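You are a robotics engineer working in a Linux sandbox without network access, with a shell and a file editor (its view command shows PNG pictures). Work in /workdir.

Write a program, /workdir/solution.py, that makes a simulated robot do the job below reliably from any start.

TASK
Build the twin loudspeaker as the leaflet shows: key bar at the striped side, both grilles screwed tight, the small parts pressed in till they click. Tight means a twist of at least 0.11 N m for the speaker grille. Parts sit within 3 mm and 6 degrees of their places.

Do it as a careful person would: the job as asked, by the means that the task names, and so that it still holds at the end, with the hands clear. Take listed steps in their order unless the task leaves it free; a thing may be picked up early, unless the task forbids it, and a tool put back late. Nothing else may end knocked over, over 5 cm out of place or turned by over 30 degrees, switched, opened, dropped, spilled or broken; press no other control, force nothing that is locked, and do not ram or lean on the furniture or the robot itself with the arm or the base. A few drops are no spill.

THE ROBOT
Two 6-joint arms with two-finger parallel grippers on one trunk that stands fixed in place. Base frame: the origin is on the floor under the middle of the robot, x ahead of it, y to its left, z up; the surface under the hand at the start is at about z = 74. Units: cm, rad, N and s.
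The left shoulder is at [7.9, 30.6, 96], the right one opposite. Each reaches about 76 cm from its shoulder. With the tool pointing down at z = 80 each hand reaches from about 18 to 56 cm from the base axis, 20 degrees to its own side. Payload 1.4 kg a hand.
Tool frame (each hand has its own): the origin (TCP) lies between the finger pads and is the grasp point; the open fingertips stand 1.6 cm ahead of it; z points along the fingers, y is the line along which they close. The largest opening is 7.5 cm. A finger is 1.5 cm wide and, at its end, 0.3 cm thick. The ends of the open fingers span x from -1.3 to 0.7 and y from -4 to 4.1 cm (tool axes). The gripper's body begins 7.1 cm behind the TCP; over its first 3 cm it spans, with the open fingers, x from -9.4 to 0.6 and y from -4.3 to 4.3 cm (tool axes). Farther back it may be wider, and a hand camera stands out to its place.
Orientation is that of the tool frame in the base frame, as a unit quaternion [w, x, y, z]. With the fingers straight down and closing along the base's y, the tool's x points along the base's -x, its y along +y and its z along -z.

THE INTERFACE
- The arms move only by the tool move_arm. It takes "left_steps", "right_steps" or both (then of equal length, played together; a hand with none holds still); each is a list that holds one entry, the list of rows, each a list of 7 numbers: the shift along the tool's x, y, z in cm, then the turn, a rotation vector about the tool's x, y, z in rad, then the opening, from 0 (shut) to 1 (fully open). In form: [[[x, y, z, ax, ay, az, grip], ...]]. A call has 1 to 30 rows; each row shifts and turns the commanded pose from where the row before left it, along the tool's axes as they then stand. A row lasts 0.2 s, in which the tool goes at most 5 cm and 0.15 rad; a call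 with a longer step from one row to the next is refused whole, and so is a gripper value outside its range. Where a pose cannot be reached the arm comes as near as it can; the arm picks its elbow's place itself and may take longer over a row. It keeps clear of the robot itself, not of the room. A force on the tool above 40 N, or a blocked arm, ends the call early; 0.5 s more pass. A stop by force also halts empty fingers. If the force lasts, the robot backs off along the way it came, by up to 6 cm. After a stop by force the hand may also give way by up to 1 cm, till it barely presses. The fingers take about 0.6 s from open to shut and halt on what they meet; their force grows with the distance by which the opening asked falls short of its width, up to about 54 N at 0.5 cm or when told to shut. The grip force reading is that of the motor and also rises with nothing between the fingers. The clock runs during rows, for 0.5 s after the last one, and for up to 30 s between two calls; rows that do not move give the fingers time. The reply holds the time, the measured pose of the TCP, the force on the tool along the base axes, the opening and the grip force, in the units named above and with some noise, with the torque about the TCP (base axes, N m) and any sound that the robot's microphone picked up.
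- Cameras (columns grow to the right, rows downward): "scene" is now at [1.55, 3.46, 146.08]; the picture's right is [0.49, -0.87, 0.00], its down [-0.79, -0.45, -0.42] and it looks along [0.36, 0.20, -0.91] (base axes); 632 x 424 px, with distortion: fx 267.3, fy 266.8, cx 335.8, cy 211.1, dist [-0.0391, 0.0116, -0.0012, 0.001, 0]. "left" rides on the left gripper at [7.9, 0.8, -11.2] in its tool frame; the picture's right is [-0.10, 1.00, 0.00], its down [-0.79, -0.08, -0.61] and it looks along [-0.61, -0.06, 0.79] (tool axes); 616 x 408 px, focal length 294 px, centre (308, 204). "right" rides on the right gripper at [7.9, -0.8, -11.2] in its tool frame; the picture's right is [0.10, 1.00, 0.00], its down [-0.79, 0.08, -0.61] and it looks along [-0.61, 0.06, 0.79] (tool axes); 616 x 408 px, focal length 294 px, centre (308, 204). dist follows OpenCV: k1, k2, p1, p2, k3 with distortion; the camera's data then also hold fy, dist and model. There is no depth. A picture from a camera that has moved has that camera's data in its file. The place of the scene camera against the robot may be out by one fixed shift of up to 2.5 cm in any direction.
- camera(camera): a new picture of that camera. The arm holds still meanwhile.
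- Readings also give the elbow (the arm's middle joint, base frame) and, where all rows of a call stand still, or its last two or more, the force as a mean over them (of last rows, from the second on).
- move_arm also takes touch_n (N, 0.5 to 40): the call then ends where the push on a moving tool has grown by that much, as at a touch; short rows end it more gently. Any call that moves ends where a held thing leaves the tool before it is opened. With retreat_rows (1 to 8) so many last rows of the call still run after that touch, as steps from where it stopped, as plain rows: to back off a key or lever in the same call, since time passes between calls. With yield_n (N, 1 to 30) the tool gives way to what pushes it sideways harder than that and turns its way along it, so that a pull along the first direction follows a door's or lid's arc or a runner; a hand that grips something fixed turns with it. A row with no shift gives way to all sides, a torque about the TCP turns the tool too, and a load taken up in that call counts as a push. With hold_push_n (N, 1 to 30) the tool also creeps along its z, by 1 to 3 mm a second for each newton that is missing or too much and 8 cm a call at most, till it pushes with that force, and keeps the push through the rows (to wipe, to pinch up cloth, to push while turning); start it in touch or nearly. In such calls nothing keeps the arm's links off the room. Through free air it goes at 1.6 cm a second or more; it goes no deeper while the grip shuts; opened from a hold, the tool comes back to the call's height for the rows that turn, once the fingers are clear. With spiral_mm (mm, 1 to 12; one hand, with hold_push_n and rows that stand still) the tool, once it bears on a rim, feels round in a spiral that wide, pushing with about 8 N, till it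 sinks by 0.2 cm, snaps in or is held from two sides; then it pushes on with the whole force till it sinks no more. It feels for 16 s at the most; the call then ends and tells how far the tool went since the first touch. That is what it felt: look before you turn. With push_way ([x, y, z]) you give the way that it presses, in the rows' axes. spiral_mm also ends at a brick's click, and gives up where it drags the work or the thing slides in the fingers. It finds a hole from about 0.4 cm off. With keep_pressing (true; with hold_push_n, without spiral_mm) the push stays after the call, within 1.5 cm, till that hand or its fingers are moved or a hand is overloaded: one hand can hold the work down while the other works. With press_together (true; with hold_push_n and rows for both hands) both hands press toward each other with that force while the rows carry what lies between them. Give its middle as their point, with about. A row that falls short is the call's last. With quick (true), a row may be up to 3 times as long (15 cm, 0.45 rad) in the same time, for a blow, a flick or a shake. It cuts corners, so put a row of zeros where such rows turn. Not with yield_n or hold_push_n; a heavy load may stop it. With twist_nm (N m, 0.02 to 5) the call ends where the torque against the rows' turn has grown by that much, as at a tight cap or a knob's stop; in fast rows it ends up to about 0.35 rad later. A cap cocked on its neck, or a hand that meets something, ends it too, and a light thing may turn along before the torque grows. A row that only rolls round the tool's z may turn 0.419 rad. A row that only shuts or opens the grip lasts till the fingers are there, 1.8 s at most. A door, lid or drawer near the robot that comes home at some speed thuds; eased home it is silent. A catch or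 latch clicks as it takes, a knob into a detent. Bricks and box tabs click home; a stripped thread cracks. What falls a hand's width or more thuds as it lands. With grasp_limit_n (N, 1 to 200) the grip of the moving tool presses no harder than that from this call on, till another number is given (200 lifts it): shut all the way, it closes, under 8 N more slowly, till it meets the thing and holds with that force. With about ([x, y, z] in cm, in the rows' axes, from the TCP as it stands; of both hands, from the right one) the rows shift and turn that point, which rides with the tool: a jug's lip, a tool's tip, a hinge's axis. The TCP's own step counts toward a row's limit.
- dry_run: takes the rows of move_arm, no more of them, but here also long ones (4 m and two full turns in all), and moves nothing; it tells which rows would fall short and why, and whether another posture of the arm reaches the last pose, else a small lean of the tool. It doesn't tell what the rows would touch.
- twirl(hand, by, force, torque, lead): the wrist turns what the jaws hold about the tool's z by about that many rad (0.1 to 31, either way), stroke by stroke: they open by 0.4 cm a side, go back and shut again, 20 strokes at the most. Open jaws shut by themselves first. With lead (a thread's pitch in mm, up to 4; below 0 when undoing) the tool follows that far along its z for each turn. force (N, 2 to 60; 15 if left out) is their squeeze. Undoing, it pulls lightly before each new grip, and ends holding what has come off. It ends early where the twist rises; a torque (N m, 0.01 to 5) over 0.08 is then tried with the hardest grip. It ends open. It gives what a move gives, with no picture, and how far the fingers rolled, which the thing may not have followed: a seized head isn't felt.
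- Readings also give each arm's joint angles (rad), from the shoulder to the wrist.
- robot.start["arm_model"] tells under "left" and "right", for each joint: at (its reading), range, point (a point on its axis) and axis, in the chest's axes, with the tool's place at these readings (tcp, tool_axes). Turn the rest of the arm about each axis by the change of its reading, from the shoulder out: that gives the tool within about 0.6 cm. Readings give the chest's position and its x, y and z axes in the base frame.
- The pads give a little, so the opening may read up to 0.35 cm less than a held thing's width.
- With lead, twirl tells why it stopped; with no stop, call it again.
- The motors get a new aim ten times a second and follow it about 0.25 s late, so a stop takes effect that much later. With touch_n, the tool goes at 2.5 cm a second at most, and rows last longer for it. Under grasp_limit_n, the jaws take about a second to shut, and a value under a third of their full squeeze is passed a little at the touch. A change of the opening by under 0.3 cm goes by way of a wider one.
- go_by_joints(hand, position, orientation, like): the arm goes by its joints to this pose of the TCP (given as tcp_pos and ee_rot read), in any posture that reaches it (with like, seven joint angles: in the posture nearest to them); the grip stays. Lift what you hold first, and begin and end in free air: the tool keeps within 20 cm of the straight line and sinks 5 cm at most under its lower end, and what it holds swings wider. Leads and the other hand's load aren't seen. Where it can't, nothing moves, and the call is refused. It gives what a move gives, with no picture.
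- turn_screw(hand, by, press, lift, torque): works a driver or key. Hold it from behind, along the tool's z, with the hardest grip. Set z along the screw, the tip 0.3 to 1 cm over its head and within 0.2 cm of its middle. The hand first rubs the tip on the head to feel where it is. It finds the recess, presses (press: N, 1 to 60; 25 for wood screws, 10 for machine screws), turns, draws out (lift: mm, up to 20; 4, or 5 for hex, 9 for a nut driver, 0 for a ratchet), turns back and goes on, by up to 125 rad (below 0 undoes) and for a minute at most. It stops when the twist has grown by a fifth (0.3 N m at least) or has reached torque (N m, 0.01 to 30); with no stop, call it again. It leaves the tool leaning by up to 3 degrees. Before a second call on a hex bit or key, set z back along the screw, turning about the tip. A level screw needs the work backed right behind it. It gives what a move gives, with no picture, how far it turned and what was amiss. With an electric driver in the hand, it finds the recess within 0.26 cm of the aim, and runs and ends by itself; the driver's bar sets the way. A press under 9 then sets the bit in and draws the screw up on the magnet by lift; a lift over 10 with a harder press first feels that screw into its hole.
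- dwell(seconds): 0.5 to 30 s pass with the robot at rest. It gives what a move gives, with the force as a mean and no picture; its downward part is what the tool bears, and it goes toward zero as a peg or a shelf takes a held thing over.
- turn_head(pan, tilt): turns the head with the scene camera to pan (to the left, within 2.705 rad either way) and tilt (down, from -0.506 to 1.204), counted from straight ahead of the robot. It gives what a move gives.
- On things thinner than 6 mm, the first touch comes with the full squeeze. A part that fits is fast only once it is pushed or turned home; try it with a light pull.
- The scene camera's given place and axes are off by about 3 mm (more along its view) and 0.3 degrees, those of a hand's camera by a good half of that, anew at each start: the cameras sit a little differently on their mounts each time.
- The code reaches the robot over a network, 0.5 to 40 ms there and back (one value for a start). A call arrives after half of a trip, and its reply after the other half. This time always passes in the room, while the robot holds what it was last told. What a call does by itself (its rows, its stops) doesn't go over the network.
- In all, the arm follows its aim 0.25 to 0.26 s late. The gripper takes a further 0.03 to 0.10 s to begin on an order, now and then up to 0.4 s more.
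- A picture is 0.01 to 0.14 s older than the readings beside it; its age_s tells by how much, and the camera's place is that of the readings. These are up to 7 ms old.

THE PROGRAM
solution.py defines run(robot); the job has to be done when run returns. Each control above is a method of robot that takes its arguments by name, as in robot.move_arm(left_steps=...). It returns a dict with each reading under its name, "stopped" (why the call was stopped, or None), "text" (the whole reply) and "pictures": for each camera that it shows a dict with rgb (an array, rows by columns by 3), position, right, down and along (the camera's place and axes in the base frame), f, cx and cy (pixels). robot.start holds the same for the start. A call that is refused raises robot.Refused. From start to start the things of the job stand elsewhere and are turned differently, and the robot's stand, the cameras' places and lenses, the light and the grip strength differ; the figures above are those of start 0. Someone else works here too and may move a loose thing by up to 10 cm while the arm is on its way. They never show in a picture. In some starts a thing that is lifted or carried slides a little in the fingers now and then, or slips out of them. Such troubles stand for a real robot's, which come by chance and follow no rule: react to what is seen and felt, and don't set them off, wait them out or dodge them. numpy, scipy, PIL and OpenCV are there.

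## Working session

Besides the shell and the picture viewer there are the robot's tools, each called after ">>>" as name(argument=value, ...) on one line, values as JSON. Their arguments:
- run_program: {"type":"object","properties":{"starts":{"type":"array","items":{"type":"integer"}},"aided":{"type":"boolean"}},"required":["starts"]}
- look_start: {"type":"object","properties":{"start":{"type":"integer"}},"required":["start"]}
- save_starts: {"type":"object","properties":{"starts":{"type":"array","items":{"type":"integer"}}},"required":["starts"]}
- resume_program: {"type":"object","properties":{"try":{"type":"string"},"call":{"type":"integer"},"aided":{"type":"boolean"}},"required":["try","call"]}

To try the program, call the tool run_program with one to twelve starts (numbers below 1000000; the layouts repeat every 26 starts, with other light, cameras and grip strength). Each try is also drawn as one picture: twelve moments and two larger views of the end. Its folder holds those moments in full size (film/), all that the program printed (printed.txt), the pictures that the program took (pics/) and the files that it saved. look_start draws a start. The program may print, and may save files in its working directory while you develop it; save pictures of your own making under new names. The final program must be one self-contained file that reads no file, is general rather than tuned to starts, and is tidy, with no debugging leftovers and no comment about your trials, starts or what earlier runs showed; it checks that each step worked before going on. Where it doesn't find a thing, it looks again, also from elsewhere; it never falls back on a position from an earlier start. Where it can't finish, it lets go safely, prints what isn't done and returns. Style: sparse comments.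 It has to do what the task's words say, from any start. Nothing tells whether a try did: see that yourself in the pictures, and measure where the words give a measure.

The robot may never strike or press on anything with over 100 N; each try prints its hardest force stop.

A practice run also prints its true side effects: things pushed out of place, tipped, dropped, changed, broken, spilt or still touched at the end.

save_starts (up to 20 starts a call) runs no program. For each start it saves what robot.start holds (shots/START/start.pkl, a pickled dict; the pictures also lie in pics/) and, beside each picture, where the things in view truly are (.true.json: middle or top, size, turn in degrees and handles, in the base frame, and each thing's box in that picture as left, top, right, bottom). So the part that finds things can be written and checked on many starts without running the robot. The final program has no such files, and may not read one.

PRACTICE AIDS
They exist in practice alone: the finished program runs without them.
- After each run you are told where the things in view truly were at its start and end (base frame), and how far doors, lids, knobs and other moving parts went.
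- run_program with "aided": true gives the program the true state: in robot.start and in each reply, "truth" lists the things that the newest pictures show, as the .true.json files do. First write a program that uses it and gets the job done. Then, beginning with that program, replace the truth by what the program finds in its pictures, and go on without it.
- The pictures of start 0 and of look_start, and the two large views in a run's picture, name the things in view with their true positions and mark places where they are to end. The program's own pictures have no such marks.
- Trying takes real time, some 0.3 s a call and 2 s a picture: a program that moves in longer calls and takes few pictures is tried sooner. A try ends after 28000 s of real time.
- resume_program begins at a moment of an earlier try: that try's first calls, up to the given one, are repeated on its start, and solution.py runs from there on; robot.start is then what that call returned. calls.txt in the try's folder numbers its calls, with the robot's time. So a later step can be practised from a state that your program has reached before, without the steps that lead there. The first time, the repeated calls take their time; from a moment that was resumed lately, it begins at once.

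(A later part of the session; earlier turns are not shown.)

>>> run_program(starts=[9,12,18,22], aided=true)

```text
start 9: the program ran to its end; ended at 330 s after 170 calls; force stops 0; side effects: none; picture: runs/044_start9/film.png
truly, at the start (base frame, cm): speaker case middle [57.0, 14.8, 76.5], turned 0.0 degrees; battery pack middle [68.4, 47.3, 74.9], turned -63.0 degrees; amplifier board middle [47.3, 51.7, 74.7], turned 67.0 degrees; damping pad middle [65.3, 57.4, 75.0], turned -124.0 degrees; damping pad middle [29.9, 55.0, 75.0], turned 13.0 degrees; baffle plate middle [42.3, 33.2, 74.7], turned 33.0 degrees; speaker driver middle [35.2, 3.6, 75.5], turned -30.0 degrees; speaker driver middle [77.1, -8.5, 75.5], turned -32.0 degrees; radio module middle [46.5, -11.0, 74.9], turned -66.0 degrees; push rivet middle [41.2, -3.6, 75.0], turned -141.0 degrees; push rivet middle [26.1, -1.0, 75.0], turned 35.0 degrees; push rivet middle [27.8, -26.9, 75.0], turned -50.0 degrees; push rivet middle [42.7, 6.8, 75.0], turned -14.0 degrees; speaker grille middle [36.1, -17.1, 74.6], turned 172.0 degrees; speaker grille middle [39.4, -35.5, 74.6], turned -167.0 degrees; tweeter middle [65.6, -1.2, 75.1], turned 82.0 degrees
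truly, at the end (base frame, cm): speaker case middle [57.0, 14.8, 76.5], turned 0.0 degrees; battery pack middle [67.3, 47.1, 74.9], turned -61.0 degrees; amplifier board middle [47.3, 51.7, 74.7], turned 67.0 degrees; damping pad middle [64.6, 57.1, 75.0], turned -124.0 degrees; damping pad middle [29.9, 55.0, 75.0], turned 13.0 degrees; baffle plate middle [42.3, 33.2, 74.7], turned 33.0 degrees; speaker driver middle [35.2, 3.6, 75.5], turned -30.0 degrees; speaker driver middle [76.8, -8.5, 75.5], turned -32.0 degrees; radio module middle [46.5, -11.0, 74.9], turned -66.0 degrees; push rivet middle [41.2, -3.6, 75.0], turned -141.0 degrees; push rivet middle [26.1, -1.0, 75.0], turned 35.0 degrees; push rivet middle [27.8, -26.9, 75.0], turned -50.0 degrees; push rivet middle [42.7, 6.8, 75.0], turned -14.0 degrees; speaker grille middle [36.1, -17.1, 74.6], turned 172.0 degrees; speaker grille middle [39.4, -35.5, 74.6], turned -167.0 degrees; tweeter middle [64.9, -1.4, 75.1], turned 82.0 degrees
('rivet', 0)]
[leaflet at 82.5, 18.9, case at 57.2, 14.3, rack at 51.6, -8.8, baffle at 42.9, 32.4, battery at 68.9, 46.9, pad at 65.8, 57.1, pad at 30.2, 54.7, amplifier at 47.9, 51.6, red at 63.8, 28.7, driver at 35.4, 3.2, rivet at 26.3, -1.3, rivet at 42.9, 6.4, rivet at 41.3, -4.1, tweeter at 65.7, -1.7, white at 63.1, -6.2, driver at 77.1, -9.2, grille at 36.2, -17.6, grille at 39.4, -35.9, yellow at 35.9, -23.9, knob at 39.6, -29.1, rivet at 27.8, -27.3, tube at 55.7, -25.1]
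== state inspected after call 83 real 191 s, cpu 42
FAR driver at 77.1, -9.2 74.11693634394533 83
match 0.78 of 83 driver at 77.1, -9.2
match 0.79 of 84 driver at 77.1, -9.2
rake driver at 77.1, -9.2 depth 0.8 pitch 66 1
match 0.79 of 131 driver at 77.2, -9.2
rake driver at 77.2, -9.2 depth 0.8 pitch 66 1
  on top [ 0.13  0.03 -0.1 ] [-6.2 -1.5  4.6] 96 
  half [-2.46 -0.65 -0.01] [ 7.9  1.8 -2.4] 98 
  drawn 6 [-5.82 -1.6  -1.08] [ 9.1  3.3 -4.7] 100 
TRUTH from [77.13 -9.17 75.8 ] [('speaker ', [76.8, -8.5, 75.5], -32.0, 0)]
FAR tweeter at 65.8, -1.7 66.10685187986765 105
match 0.71 of 61 tweeter at 65.8, -1.7
match 0.77 of 48 tweeter at 65.8, -1.7
rake tweeter at 65.8, -1.7 depth 0.8 pitch 54 1
match 0.80 of 78 tweeter at 65.8, -1.7
rake tweeter at 65.8, -1.7 depth 0.8 pitch 54 1
  on top [-0.07 -0.01 -0.37] [-1.2  0.3  2. ] 122 
  half [-2.43 -1.04 -0.43] [ 4.   3.  -2.3] 124 
  drawn 6 [-5.46 -2.5  -1.01] [ 6.2  3.  -4.3] 126 
TRUTH from [65.76 -1.73 75.1 ] [('tweeter', [64.9, -1.4, 75.1], 82.0, 0)]
FAR pad at 65.8, 57.1 65.69906090115217 131
match 0.60 of 75 pad at 65.8, 57.0
match 0.80 of 56 pad at 65.7, 57.0
rake pad at 65.7, 57.0 depth 0.8 pitch 54 1
match 0.77 of 92 pad at 65.7, 57.0
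rake pad at 65.7, 57.0 depth 0.8 pitch 54 1
  on top [0.12 0.08 0.05] [0.6 0.  1. ] 142 
  half [-2.08 -0.86  0.13] [ 7.9  2.8 -4.1] 144 
  drawn 6 [-5.46 -2.46 -0.97] [ 5.1  2.  -4.4] 146 
TRUTH from [65.84 57.12 75.  ] [('damping ', [64.6, 57.1, 75.0], -124.0, 0)]
FAR battery at 68.8, 46.9 65.026262728099 151
match 0.76 of 102 battery at 68.8, 46.9
match 0.79 of 91 battery at 68.8, 46.9
rake battery at 68.8, 46.9 depth 0.8 pitch 54 1
match 0.80 of 109 battery at 68.8, 46.8
rake battery at 68.8, 46.8 depth 0.8 pitch 54 1
  on top [0.24 0.03 0.  ] [-3.9 -0.9  2.5] 160 
  half [-2.31 -0.53  0.13] [ 7.2  0.9 -3.1] 162 
  drawn 6 [-5.91 -1.51 -1.27] [ 4.9  1.7 -3.8] 164 
TRUTH from [68.8  46.87 74.91] [('battery ', [67.3, 47.1, 74.9], -61.0, 0)]
== state end after call 170 real 289 s, cpu 45

start 12: the program ran to its end; ended at 230 s after 115 calls; force stops 0; side effects: none; picture: runs/044_start12/film.png
truly, at the start (base frame, cm): speaker case middle [54.7, 5.9, 76.5], turned 107.0 degrees; battery pack middle [35.7, 7.5, 74.9], turned 141.0 degrees; amplifier board middle [54.1, 38.2, 74.7], turned -38.0 degrees; damping pad middle [41.5, 16.5, 75.0], turned 121.0 degrees; damping pad middle [51.6, 23.0, 75.0], turned 77.0 degrees; baffle plate middle [35.7, 41.3, 74.7], turned 70.0 degrees; speaker driver middle [36.4, -20.1, 75.5], turned 43.0 degrees; speaker driver middle [29.7, -5.0, 75.5], turned 50.0 degrees; radio module middle [77.7, -34.1, 74.7], turned 137.0 degrees; push rivet middle [45.6, -21.5, 75.0], turned 25.0 degrees; push rivet middle [35.4, -40.6, 75.0], turned -140.0 degrees; push rivet middle [65.0, -18.7, 75.0], turned -135.0 degrees; push rivet middle [62.0, -11.0, 75.0], turned 153.0 degrees; speaker grille middle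 [43.5, -29.3, 74.6], turned 131.0 degrees; speaker grille middle [56.5, -47.0, 74.6], turned 143.0 degrees; tweeter middle [27.9, -33.1, 75.1], turned 142.0 degrees
truly, at the end (base frame, cm): speaker case middle [54.7, 5.9, 76.5], turned 107.0 degrees; battery pack middle [35.7, 7.5, 74.9], turned 141.0 degrees; amplifier board middle [54.1, 38.2, 74.7], turned -38.0 degrees; damping pad middle [41.5, 16.5, 75.0], turned 121.0 degrees; damping pad middle [51.6, 23.0, 75.0], turned 77.0 degrees; baffle plate middle [35.7, 41.3, 74.7], turned 70.0 degrees; speaker driver middle [36.4, -20.1, 75.5], turned 43.0 degrees; speaker driver middle [29.7, -5.0, 75.5], turned 50.0 degrees; radio module middle [77.3, -33.8, 74.6], turned 141.0 degrees; push rivet middle [45.6, -21.5, 75.0], turned 25.0 degrees; push rivet middle [35.4, -40.6, 75.0], turned -140.0 degrees; speaker grille middle [43.5, -29.3, 74.6], turned 131.0 degrees; speaker grille middle [56.5, -47.0, 74.6], turned 143.0 degrees; tweeter middle [27.9, -33.1, 75.1], turned 142.0 degrees; bass tube middle [43.7, -41.7, 75.7], turned 172.0 degrees; red button middle [41.9, -37.2, 74.8], turned -64.0 degrees
72 margin 6 of 26 ['0.72/0.71'] [('red', 180)]
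  rethink rivet [ 35.45 -40.72] 0 1 m0.62 margin 7 of 31 ['0.62/0.79'] [('rivet', 180)]
  rethink rivet [ 45.69 -21.69] 0 1 m0.73 margin 15 of 31 ['0.73/0.48'] [('rivet', 69)]
  rethink rivet [ 37.62 -20.91] 73 1 m0.60 margin 1 of 11 ['0.60/0.59'] [('white', 64)]
  rethink red [ 41.87 -37.32] 0 2 m0.74 margin 18 of 56 ['0.72/0.71', '0.75/0.48'] [('red', 64)]
  rethink knob [ 56.1  -33.54] 0 2 m0.75 margin 19 of 63 ['0.71/0.51', '0.79/0.26'] [('knob', 47)]
  rethink rivet [ 35.41 -40.75] 0 2 m0.67 margin 23 of 55 ['0.63/0.79', '0.69/0.04'] [('rivet', 71)]
  rethink radio [ 77.31 -34.16] 0 1 m0.67 margin 33 of 42 ['0.67/0.37'] [('radio', 180)]
  rethink tweeter [ 28.13 -33.13] 0 1 m0.82 margin 14 of 52 ['0.82/0.57'] [('tweeter', 68)]
  rethink driver [ 36.54 -19.99] 0 1 m0.89 margin 90 of 134 ['0.89/0.63'] [('driver', 180)]
[leaflet at 81.3, -1.8, case at 54.9, 5.8, rack at 54.1, -20.1, baffle at 36.5, 41.1, pad at 51.8, 23.0, amplifier at 54.7, 37.9, battery at 36.0, 7.3, pad at 41.7, 16.5, white at 38.6, -1.8, driver at 29.8, -4.9, rivet at 64.9, -18.8, rivet at 62.1, -11.2, grille at 56.4, -47.2, yellow at 48.8, -37.9, grille at 43.5, -29.4, tube at 43.8, -41.8, rivet at 45.6, -21.6, red at 41.8, -37.3, knob at 56.0, -33.5, rivet at 35.3, -40.7, radio at 77.4, -34.2, tweeter at 28.0, -33.1, driver at 36.5, -20.1]
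== state inspected after call 75 real 173 s, cpu 45
FAR radio at 77.4, -34.2 71.52547436205354 75
match 0.70 of 64 radio at 77.4, -34.2
match 0.71 of 68 radio at 77.6, -34.2
rake radio at 77.6, -34.2 depth 0.8 pitch 54 1
match 0.73 of 139 radio at 77.6, -34.2
rake radio at 77.6, -34.2 depth 0.8 pitch 54 1
  on top [ 0.09  0.03 -0.22] [ 2.8 -0.5 -0.2] 85 
  half [-3.03  0.31 -1.08] [13.  -1.1 -5.9] 87 
  drawn 6 [-6.01  0.41 -1.09] [ 6.6 -0.3 -3.3] 89 
TRUTH from [ 77.4  -34.16  74.92] [('radio mo', [77.3, -33.8, 74.6], 141.0, 37)]
FAR rivet at 64.9, -18.8 59.98436555206943 94
match 0.80 of 59 rivet at 64.9, -18.9
match 0.64 of 60 rivet at 65.0, -18.9
rake rivet at 65.0, -18.9 depth 0.8 pitch 54 1
match 0.74 of 72 rivet at 65.0, -18.9
rake rivet at 65.0, -18.9 depth 0.8 pitch 54 1
  on top [ 0.05  0.03 -0.33] [-1.3 -0.8  3.3] 105 
  half [-2.69 -0.18 -0.69] [ 4.6  0.4 -2.5] 107 
  drawn 6 [-5.88 -1.01 -1.1 ] [ 3.2  1.8 -2.4] 109 
TRUTH from [ 64.94 -18.83  75.38] [('push riv', [64.5, -18.7, 74.5], -107.0, 69), ('push riv', [62.0, -11.0, 75.0], 153.0, 0)]
== state end after call 115 real 216 s, cpu 46

start 18: the program ran to its end; ended at 289 s after 128 calls; force stops 0; side effects: none; picture: runs/044_start18/film.png
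truly, at the start (base frame, cm): speaker case middle [54.7, 17.1, 76.5], turned -93.0 degrees; amplifier board middle [63.1, 34.2, 74.7], turned 104.0 degrees; damping pad middle [77.5, 40.6, 75.0], turned 54.0 degrees; damping pad middle [56.5, 37.7, 75.0], turned 86.0 degrees; baffle plate middle [36.3, 37.9, 74.7], turned -82.0 degrees; speaker driver middle [64.1, -36.0, 75.5], turned -154.0 degrees; speaker driver middle [42.7, -8.0, 75.5], turned -103.0 degrees; radio module middle [40.6, -29.6, 74.7], turned 116.0 degrees; push rivet middle [62.4, -18.0, 75.0], turned 144.0 degrees; push rivet middle [42.6, 21.3, 75.0], turned -64.0 degrees; push rivet middle [34.0, 19.5, 75.0], turned 11.0 degrees; push rivet middle [38.8, -0.9, 75.0], turned -70.0 degrees; speaker grille middle [44.7, -17.6, 74.6], turned 92.0 degrees; speaker grille middle [48.7, -34.4, 74.6], turned 180.0 degrees; tweeter middle [65.0, -4.9, 75.1], turned 170.0 degrees; bass tube middle [65.4, 5.5, 75.7], turned -57.0 degrees
truly, at the end (base frame, cm): speaker case middle [54.7, 17.1, 76.5], turned -93.0 degrees; battery pack middle [46.7, 59.6, 74.9], turned 10.0 degrees; amplifier board middle [63.1, 34.2, 74.7], turned 104.0 degrees; damping pad middle [76.7, 40.3, 75.0], turned 53.0 degrees; damping pad middle [56.5, 37.7, 75.0], turned 86.0 degrees; baffle plate middle [36.3, 37.9, 74.7], turned -82.0 degrees; speaker driver middle [64.1, -36.0, 75.5], turned -154.0 degrees; speaker driver middle [42.7, -8.0, 75.5], turned -103.0 degrees; radio module middle [40.6, -29.6, 74.7], turned 116.0 degrees; push rivet middle [62.4, -18.0, 75.0], turned 144.0 degrees; push rivet middle [42.6, 21.3, 75.0], turned -64.0 degrees; push rivet middle [34.0, 19.5, 75.0], turned 11.0 degrees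; push rivet middle [35.0, 3.9, 75.0], turned -145.0 degrees; speaker grille middle [44.7, -17.6, 74.6], turned 92.0 degrees; speaker grille middle [48.7, -34.4, 74.6], turned 180.0 degrees; tweeter middle [64.2, -5.2, 75.1], turned 170.0 degrees
1 of 99 ['0.80/0.61'] [('radio', 35)]
[leaflet at 81.1, 13.1, case at 53.6, 17.3, rack at 52.9, -9.9, baffle at 34.6, 38.1, battery at 45.6, 59.9, pad at 76.6, 40.9, amplifier at 62.0, 34.6, pad at 55.4, 38.0, rivet at 32.8, 19.7, rivet at 41.5, 21.6, red at 32.8, 12.5, white at 44.9, 0.3, rivet at 61.1, -17.9, tube at 64.3, 5.6, driver at 41.6, -7.9, rivet at 33.8, 4.1, yellow at 60.9, -13.9, tweeter at 63.9, -4.9, knob at 54.7, -25.8, driver at 63.0, -35.6, grille at 43.5, -17.6, grille at 47.5, -34.4, radio at 39.5, -29.6]
== state inspected after call 74 real 201 s, cpu 66
FAR pad at 76.6, 40.9 71.45315637835698 74
match 0.76 of 49 pad at 76.4, 40.9
match 0.59 of 48 pad at 76.4, 40.9
rake pad at 76.4, 40.9 depth 0.8 pitch 54 -1
match 0.61 of 86 pad at 76.6, 40.9
rake pad at 76.6, 40.9 depth 0.8 pitch 54 -1
  on top [ 0.11  0.05 -0.06] [-12.2  -2.7   5.2] 86 
  half [-2.31 -0.65  0.07] [ 7.2  1.4 -1.2] 88 
  drawn 6 [-5.88 -1.1  -1.1 ] [ 3.8  1.  -4.8] 90 
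TRUTH from [76.62 40.89 75.  ] [('damping ', [76.7, 40.3, 75.0], 53.0, 0)]
FAR tweeter at 63.9, -4.9 63.165330555036654 95
match 0.72 of 61 tweeter at 64.0, -4.9
match 0.66 of 61 tweeter at 64.0, -4.8
rake tweeter at 64.0, -4.8 depth 0.8 pitch 54 1
match 0.81 of 76 tweeter at 64.0, -4.9
rake tweeter at 64.0, -4.9 depth 0.8 pitch 54 1
  on top [-0.09 -0.02 -0.43] [-0.3 -0.7  1.9] 107 
  half [-2.49 -1.01 -0.48] [ 5.1  2.6 -2.3] 109 
  drawn 6 [-5.51 -2.34 -1.08] [ 1.3  0.9 -1.8] 111 
TRUTH from [63.95 -4.86 75.08] [('tweeter', [64.2, -5.2, 75.1], 170.0, 0)]
FAR tube at 64.3, 5.6 63.17145651565003 116
match 0.71 of 79 tube at 64.3, 5.6
match 0.69 of 64 tube at 64.3, 5.6
Traceback (most recent call last):
  File "solution.py", line 2434, in rake
    self.travel(arm, self.raking(thing, arm)[0].shifted(3 * UP), True)
                     ~~~~~~~~~~~^^^^^^^^^^^^
  File "solution.py", line 2422, in raking
    raise Trouble("the %s is out of reach" % thing.name)
<run_path>.Trouble: the tube is out of reach
FAR yellow at 60.9, -13.9 57.25395276101513 122
match 0.82 of 48 yellow at 61.0, -14.0
match 0.75 of 55 yellow at 61.0, -13.9
Traceback (most recent call last):
  File "solution.py", line 2434, in rake
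    self.travel(arm, self.raking(thing, arm)[0].shifted(3 * UP), True)
                     ~~~~~~~~~~~^^^^^^^^^^^^
  File "solution.py", line 2422, in raking
    raise Trouble("the %s is out of reach" % thing.name)
<run_path>.Trouble: the yellow is out of reach
== state end after call 128 real 274 s, cpu 70

start 22: the program ran to its end; ended at 262 s after 138 calls; force stops 0; side effects: none; picture: runs/044_start22/film.png
truly, at the start (base frame, cm): speaker case middle [54.0, 10.0, 76.5], turned -104.0 degrees; battery pack middle [54.8, 54.0, 74.9], turned -13.0 degrees; amplifier board middle [70.3, 21.9, 74.7], turned 107.0 degrees; damping pad middle [74.7, 38.0, 75.0], turned 129.0 degrees; damping pad middle [37.3, 35.7, 75.0], turned 52.0 degrees; baffle plate middle [47.0, 35.5, 74.7], turned -89.0 degrees; speaker driver middle [41.9, -12.0, 75.5], turned -91.0 degrees; speaker driver middle [35.8, 12.8, 75.5], turned 134.0 degrees; radio module middle [67.8, -8.3, 74.7], turned 166.0 degrees; push rivet middle [71.7, -1.9, 75.0], turned -148.0 degrees; push rivet middle [49.7, -29.7, 75.0], turned 58.0 degrees; push rivet middle [43.7, -31.1, 75.0], turned -43.0 degrees; push rivet middle [48.0, -24.6, 75.0], turned -85.0 degrees; speaker grille middle [37.5, -28.5, 74.6], turned -166.0 degrees; speaker grille middle [43.0, -41.1, 74.6], turned -162.0 degrees; tweeter middle [40.8, -5.1, 75.1], turned 130.0 degrees
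truly, at the end (base frame, cm): speaker case middle [54.0, 10.0, 76.5], turned -104.0 degrees; battery pack middle [54.8, 54.0, 74.9], turned -13.0 degrees; amplifier board middle [69.6, 21.9, 74.7], turned 107.0 degrees; damping pad middle [73.5, 38.1, 75.0], turned 131.0 degrees; damping pad middle [37.3, 35.7, 75.0], turned 52.0 degrees; baffle plate middle [47.0, 35.5, 74.7], turned -89.0 degrees; speaker driver middle [41.9, -12.0, 75.5], turned -91.0 degrees; speaker driver middle [35.8, 12.8, 75.5], turned 134.0 degrees; radio module middle [67.8, -8.3, 74.7], turned 166.0 degrees; push rivet middle [69.3, -2.8, 75.0], turned 5.0 degrees; push rivet middle [49.7, -29.7, 75.0], turned 58.0 degrees; push rivet middle [43.7, -31.1, 75.0], turned -43.0 degrees; push rivet middle [48.0, -24.6, 75.0], turned -85.0 degrees; speaker grille middle [37.5, -28.5, 74.6], turned -166.0 degrees; speaker grille middle [43.0, -41.1, 74.6], turned -162.0 degrees; tweeter middle [40.8, -5.1, 75.1], turned 130.0 degrees

[leaflet at 87.9, 3.3, case at 53.3, 9.5, rack at 58.1, -15.8, baffle at 46.2, 35.1, battery at 54.9, 53.6, pad at 74.4, 37.3, pad at 36.9, 35.4, amplifier at 69.8, 21.4, rivet at 70.8, -2.6, driver at 35.2, 12.4, yellow at 66.4, 8.1, driver at 40.9, -12.4, tube at 46.9, -11.4, tweeter at 40.0, -5.5, rivet at 46.9, -25.3, grille at 36.3, -29.0, grille at 41.7, -41.8, knob at 55.8, -33.0, rivet at 42.5, -31.7, rivet at 48.4, -30.4, radio at 66.8, -9.2, white at 65.6, -25.2, red at 32.1, -19.9]
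== state inspected after call 63 real 140 s, cpu 30
FAR rivet at 70.8, -2.6 70.35802644412392 63
match 0.35 of 44 rivet at 70.8, -2.6
match 0.68 of 37 rivet at 70.8, -2.6
rake rivet at 70.8, -2.6 depth 0.8 pitch 54 1
match 0.73 of 71 rivet at 70.8, -2.6
rake rivet at 70.8, -2.6 depth 0.8 pitch 54 1
  on top [ 0.03 -0.02 -0.39] [-8.2 -3.   3.1] 82 
  half [-2.79 -0.86 -0.94] [ 6.4  2.4 -2.9] 84 
  drawn 6 [-5.45 -2.37 -1.26] [ 5.   2.8 -3.1] 86 
TRUTH from [70.79 -2.58 75.38] [('push riv', [69.3, -2.8, 75.0], 5.0, 180)]
FAR pad at 74.4, 37.2 68.75387625262638 91
match 0.79 of 67 pad at 74.4, 37.2
match 0.85 of 56 pad at 74.3, 37.2
rake pad at 74.3, 37.2 depth 0.8 pitch 54 1
match 0.74 of 88 pad at 74.4, 37.3
rake pad at 74.4, 37.3 depth 0.8 pitch 54 1
  on top [ 0.17  0.01 -0.05] [-6.2 -0.7  3.2] 102 
  half [-2.43 -0.08  0.03] [ 5.5  0.5 -3.7] 104 
  drawn 6 [-5.87 -0.54 -1.02] [ 4.1  0.4 -3.3] 106 
TRUTH from [74.37 37.24 75.  ] [('damping ', [73.5, 38.1, 75.0], 131.0, 0)]
FAR amplifier at 69.8, 21.4 64.40256072732247 111
match 0.52 of 228 amplifier at 69.8, 21.4
match 0.50 of 117 amplifier at 69.8, 21.4
rake amplifier at 69.8, 21.4 depth 0.8 pitch 54 -1
match 0.65 of 273 amplifier at 69.8, 21.4
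rake amplifier at 69.8, 21.4 depth 0.8 pitch 54 -1
  on top [ 0.09  0.02 -0.06] [-2.7 -0.2  2.5] 121 
  half [-2.38  0.33 -0.  ] [ 5.5 -0.5 -2.1] 123 
  drawn 6 [-5.97  0.69 -1.03] [ 6.   0.4 -4.5] 125 
TRUTH from [69.82 21.39 74.48] [('amplifie', [69.6, 21.9, 74.7], 107.0, 0)]
FAR radio at 66.8, -9.2 64.28425531157005 130
match 0.65 of 102 radio at 66.9, -9.2
match 0.71 of 98 radio at 66.9, -9.1
Traceback (most recent call last):
  File "solution.py", line 2434, in rake
    self.travel(arm, self.raking(thing, arm)[0].shifted(3 * UP), True)
                     ~~~~~~~~~~~^^^^^^^^^^^^
  File "solution.py", line 2422, in raking
    raise Trouble("the %s is out of reach" % thing.name)
<run_path>.Trouble: the radio is out of reach
== state end after call 138 real 233 s, cpu 33
```

```bash
cd /workdir && grep -n "rough\|filling\|pinch\|finger_back\|FAR_PITCHES\|islice\|combinations\|square_up" src/*.py | cut -c1-170; head -30 src/a_geom.py; cat p1.py; diff <(sed -n '/    def pick/,/    def let_go/p' src_041/l_handle.py) <(sed -n '/    def pick/,/    def let_go/p' src/l_handle.py) | head -60
```

```text
src/a_geom.py:1:from itertools import combinations, islice, product
src/c_hand.py:36:def finger_back(z):
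src/c_hand.py:40:def pinch(P):
src/c_hand.py:42:    P = P[(P[:, 2] < TIP - 0.08) & (P[:, 0] < 0.55) & (P[:, 0] > finger_back(P[:, 2])) & (np.abs(P[:, 1]) < OPEN / 2)]
src/c_hand.py:49:        back, thick = finger_back(z), np.interp(z, [-5.5, -1.2, TIP], [2.6, 0.78, 0.28])
src/d_parts.py:169:    def filling(self):
src/d_parts.py:171:        P = np.concatenate([np.linspace(a, b, int(norm(b - a) / 0.1) + 2) for V, _ in self.shape.lumps for a, b in combinations(V, 2)])
src/f_arm.py:181:        """Lead the aim through joint positions. Tells whether it got to the last one."""
src/h_find.py:195:        for rough in found[:8 if toppled else 4]:
src/h_find.py:197:                if rough.score > max(0.7 * found[0].score, 0.6 * best.score if best else 0) and not (reach and best.match > 0.7):
src/h_find.py:198:                    guess = patches[rough.name].refine(rough, others, reach)
src/k_plan.py:7:FAR_PITCHES = (0.55, 0.7, 0.82, 0.9, *np.arange(0.95, 1.19, 0.025))
src/k_plan.py:33:    In a rough one the thing may turn, so that only serves to bring it nearer."""
src/k_plan.py:35:    def __init__(self, arm, tool, point, width, cost, rough=False):
src/k_plan.py:37:        self.strain, self.opening, self.rough = cost, None, rough
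src/k_plan.py:100:    def rough_grips(self, thing):
src/k_plan.py:103:        P, spot, tip = pose(kind.filling()), pose(kind.grips[0][0]), np.array([0.05, 0, TIP])
src/k_plan.py:109:            for turn, roll, pitch in product(turns, (0, 0.3, -0.3, 0.55, 0.75)[:(far < 77) + 4 * (68 < far < 77)], FAR_PITCHES):
src/k_plan.py:116:                        grip = self.rough_grip(thing, arm, tool, P, ahead)
src/k_plan.py:122:    def rough_grip(self, thing, arm, tool, P, ahead):
src/k_plan.py:124:        ends, across = pinch(tool.inv(P)), np.cross(UP, ahead)
src/k_plan.py:129:        ends, *others = [pinch(Q - off * [1, 0, 1]) for off in [np.zeros(3), *errors @ tool.R]]
src/k_plan.py:196:    def offers(self, thing, obstacles, rough=False):
src/k_plan.py:199:        for grip in self.rough_grips(thing) if rough else self.grips(thing):
src/k_plan.py:254:            offers = sorted([*offers, *islice(self.offers(thing, obstacles, True), 10)], key=lambda g: g.strain)
src/l_handle.py:61:        less, more = (0.65 * grip.width, 0.8) if grip.rough else (0.4, 0.3)
src/l_handle.py:66:    def square_up(self, thing, grip):
src/l_handle.py:84:        if grip.rough:
src/l_handle.py:89:            self.square_up(thing, grip)
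from itertools import combinations, islice, product

import numpy as np
import cv2
from scipy import ndimage
from scipy.spatial.transform import Rotation

PI = np.pi
SIDES = {"left": -1, "right": 1}
DOWN = np.diag([-1.0, 1.0, -1.0])
UP = np.array([0.0, 0.0, 1.0])
TABLE = 74.0


# ---------------------------------------------------------------- geometry

def rx(a):
    c, s = np.cos(a), np.sin(a)
    return np.array([[1, 0, 0], [0, c, -s], [0, s, c]])


def ry(a):
    c, s = np.cos(a), np.sin(a)
    return np.array([[c, 0, s], [0, 1, 0], [-s, 0, c]])


def rz(a):
    c, s = np.cos(a), np.sin(a)
    return np.array([[c, -s, 0], [s, c, 0], [0, 0, 1]])

from sv import *
from col2 import NAME
from truths import truth
import re
class Fake:
    n=0
    def __init__(s,L):
        s.start=L[0][1]
        for _,r in L: r.setdefault('text','')
def world(s):
    L=log(s if s<12 else 0);W=Job(Fake(L));r=[r for tag,r in L if tag=='scene'][2]
    for a in W.arms: a.note(L[2][1])
    v=W.head.view(r['pictures']['scene']);W.find_table(v)
    if s<12:
        W.find_leaflet(v);W.find_large(v)
        for g in W.find_small(v,W.things,200,False): W.note_down(v,g.name,g.pose,.3)
    else:
        for t in truth(s):
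            n=NAME.get(t['name']) or {'volume knob':'knob'}.get(t['name'],'rack')
            W.add(n,flat(*t['centre'][:2],np.radians(t['yaw'])),.1)
    return W
def pick(W,t,g): W._t=t;g.arm.held=t;g.arm.hold=g;g.arm._g=g;print('      askew %.0f back %.1f open %.1f cost %.1f'%(np.degrees(norm(rotv(g.askew.R))),norm((g.point-t.kind.grips[0][0])[:2]),g.opening,g.cost)) if g.strain>2.5 else 0
def set_down(W,a,p): W._t.local=p.pose;a.held=None
Job.make_fast=lambda *a:None
def insert(W,a,p,seat):
    t=W._t;t.parent=seat.host;t.local=t.home=seat.host.pose.inv@p.pose;a.held=None
    print('     %.1fs'%(time.time()-T[0])) if time.time()-T[0]>3 else 0;T[0]=time.time()
Job.pick,Job.set_down,Job.insert=pick,set_down,insert
import lib
Job.fit.__globals__['say']=lambda *a,**k: print(*a) if a[0]!="fit" or float(a[-1].split()[1])>3 or a[1].name in ("pad","battery") else 0
T=[0]
if __name__=='__main__':
  np.set_printoptions(precision=1,suppress=True)
  for s in map(int,sys.argv[1:]):
    W=world(s);print('=====',s,W.named('case'),np.degrees(W.named('case')[0].pose.yaw).round());T[0]=time.time()
    W.plan=W.seats()
    try: W.bring_case()
    except Trouble as e: print('TROUBLE',e);continue
    T[0]=time.time()
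    for seat in W.plan:
        if any(not t.fitted for t in W.named(seat.name)) and seat.host:
            try: W.fit(seat)
            except Trouble as e: print('TROUBLE',seat.name,e)
2d1
<         """The pads centre the thing and square it."""
4c3
<         self.failed_grips.append((arm, thing.pose @ grip.onset))
---
>         self.failed_grips.append((arm, thing.pose @ grip.tool))
8,9d6
<         thing.local = thing.local @ grip.askew
<         thing.stir(norm(rotv(grip.askew.R)), 0)
11,18c8,13
<         self.belief.loosen(thing.at, [0.04, 0.15, 0.03, 0.03, 0.015, 0.03 * bool(thing.kind.period)])
<         local, way = thing.local, grip.tool.R[:, 1]
<         rows = [np.r_[0, 1, 0, np.cross(local.R @ grip.point, [0, 1, 0])]]
<         miss = [-local(grip.point)[1]]
<         for axis in [UP] + [np.cross(UP, way)] * bool(thing.kind.period):
<             rows.append(np.r_[0, 0, 0, np.cross(local.R @ axis, [0, 1, 0])])
<             miss.append(-(local.R @ axis)[1])
<         self.belief.know(self.belief.rows((thing.at, np.array(rows))), np.array(miss), [0.02, 0.015, 0.01][:len(rows)])
---
>         if grip.rough:
>             self.belief.loosen(thing.at, [0.2, 0.1, 0.2, 0.02, 0.02, 0.02])
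>             self.belief.loosen_along(thing.at, np.r_[0, 0, 0, 0.25 * arm.tool.R[2] * bool(thing.kind.period)])
>             grip.width = min(arm.width, *(g[2] for g in thing.kind.grips))
>         else:
>             self.square_up(thing, grip)
```

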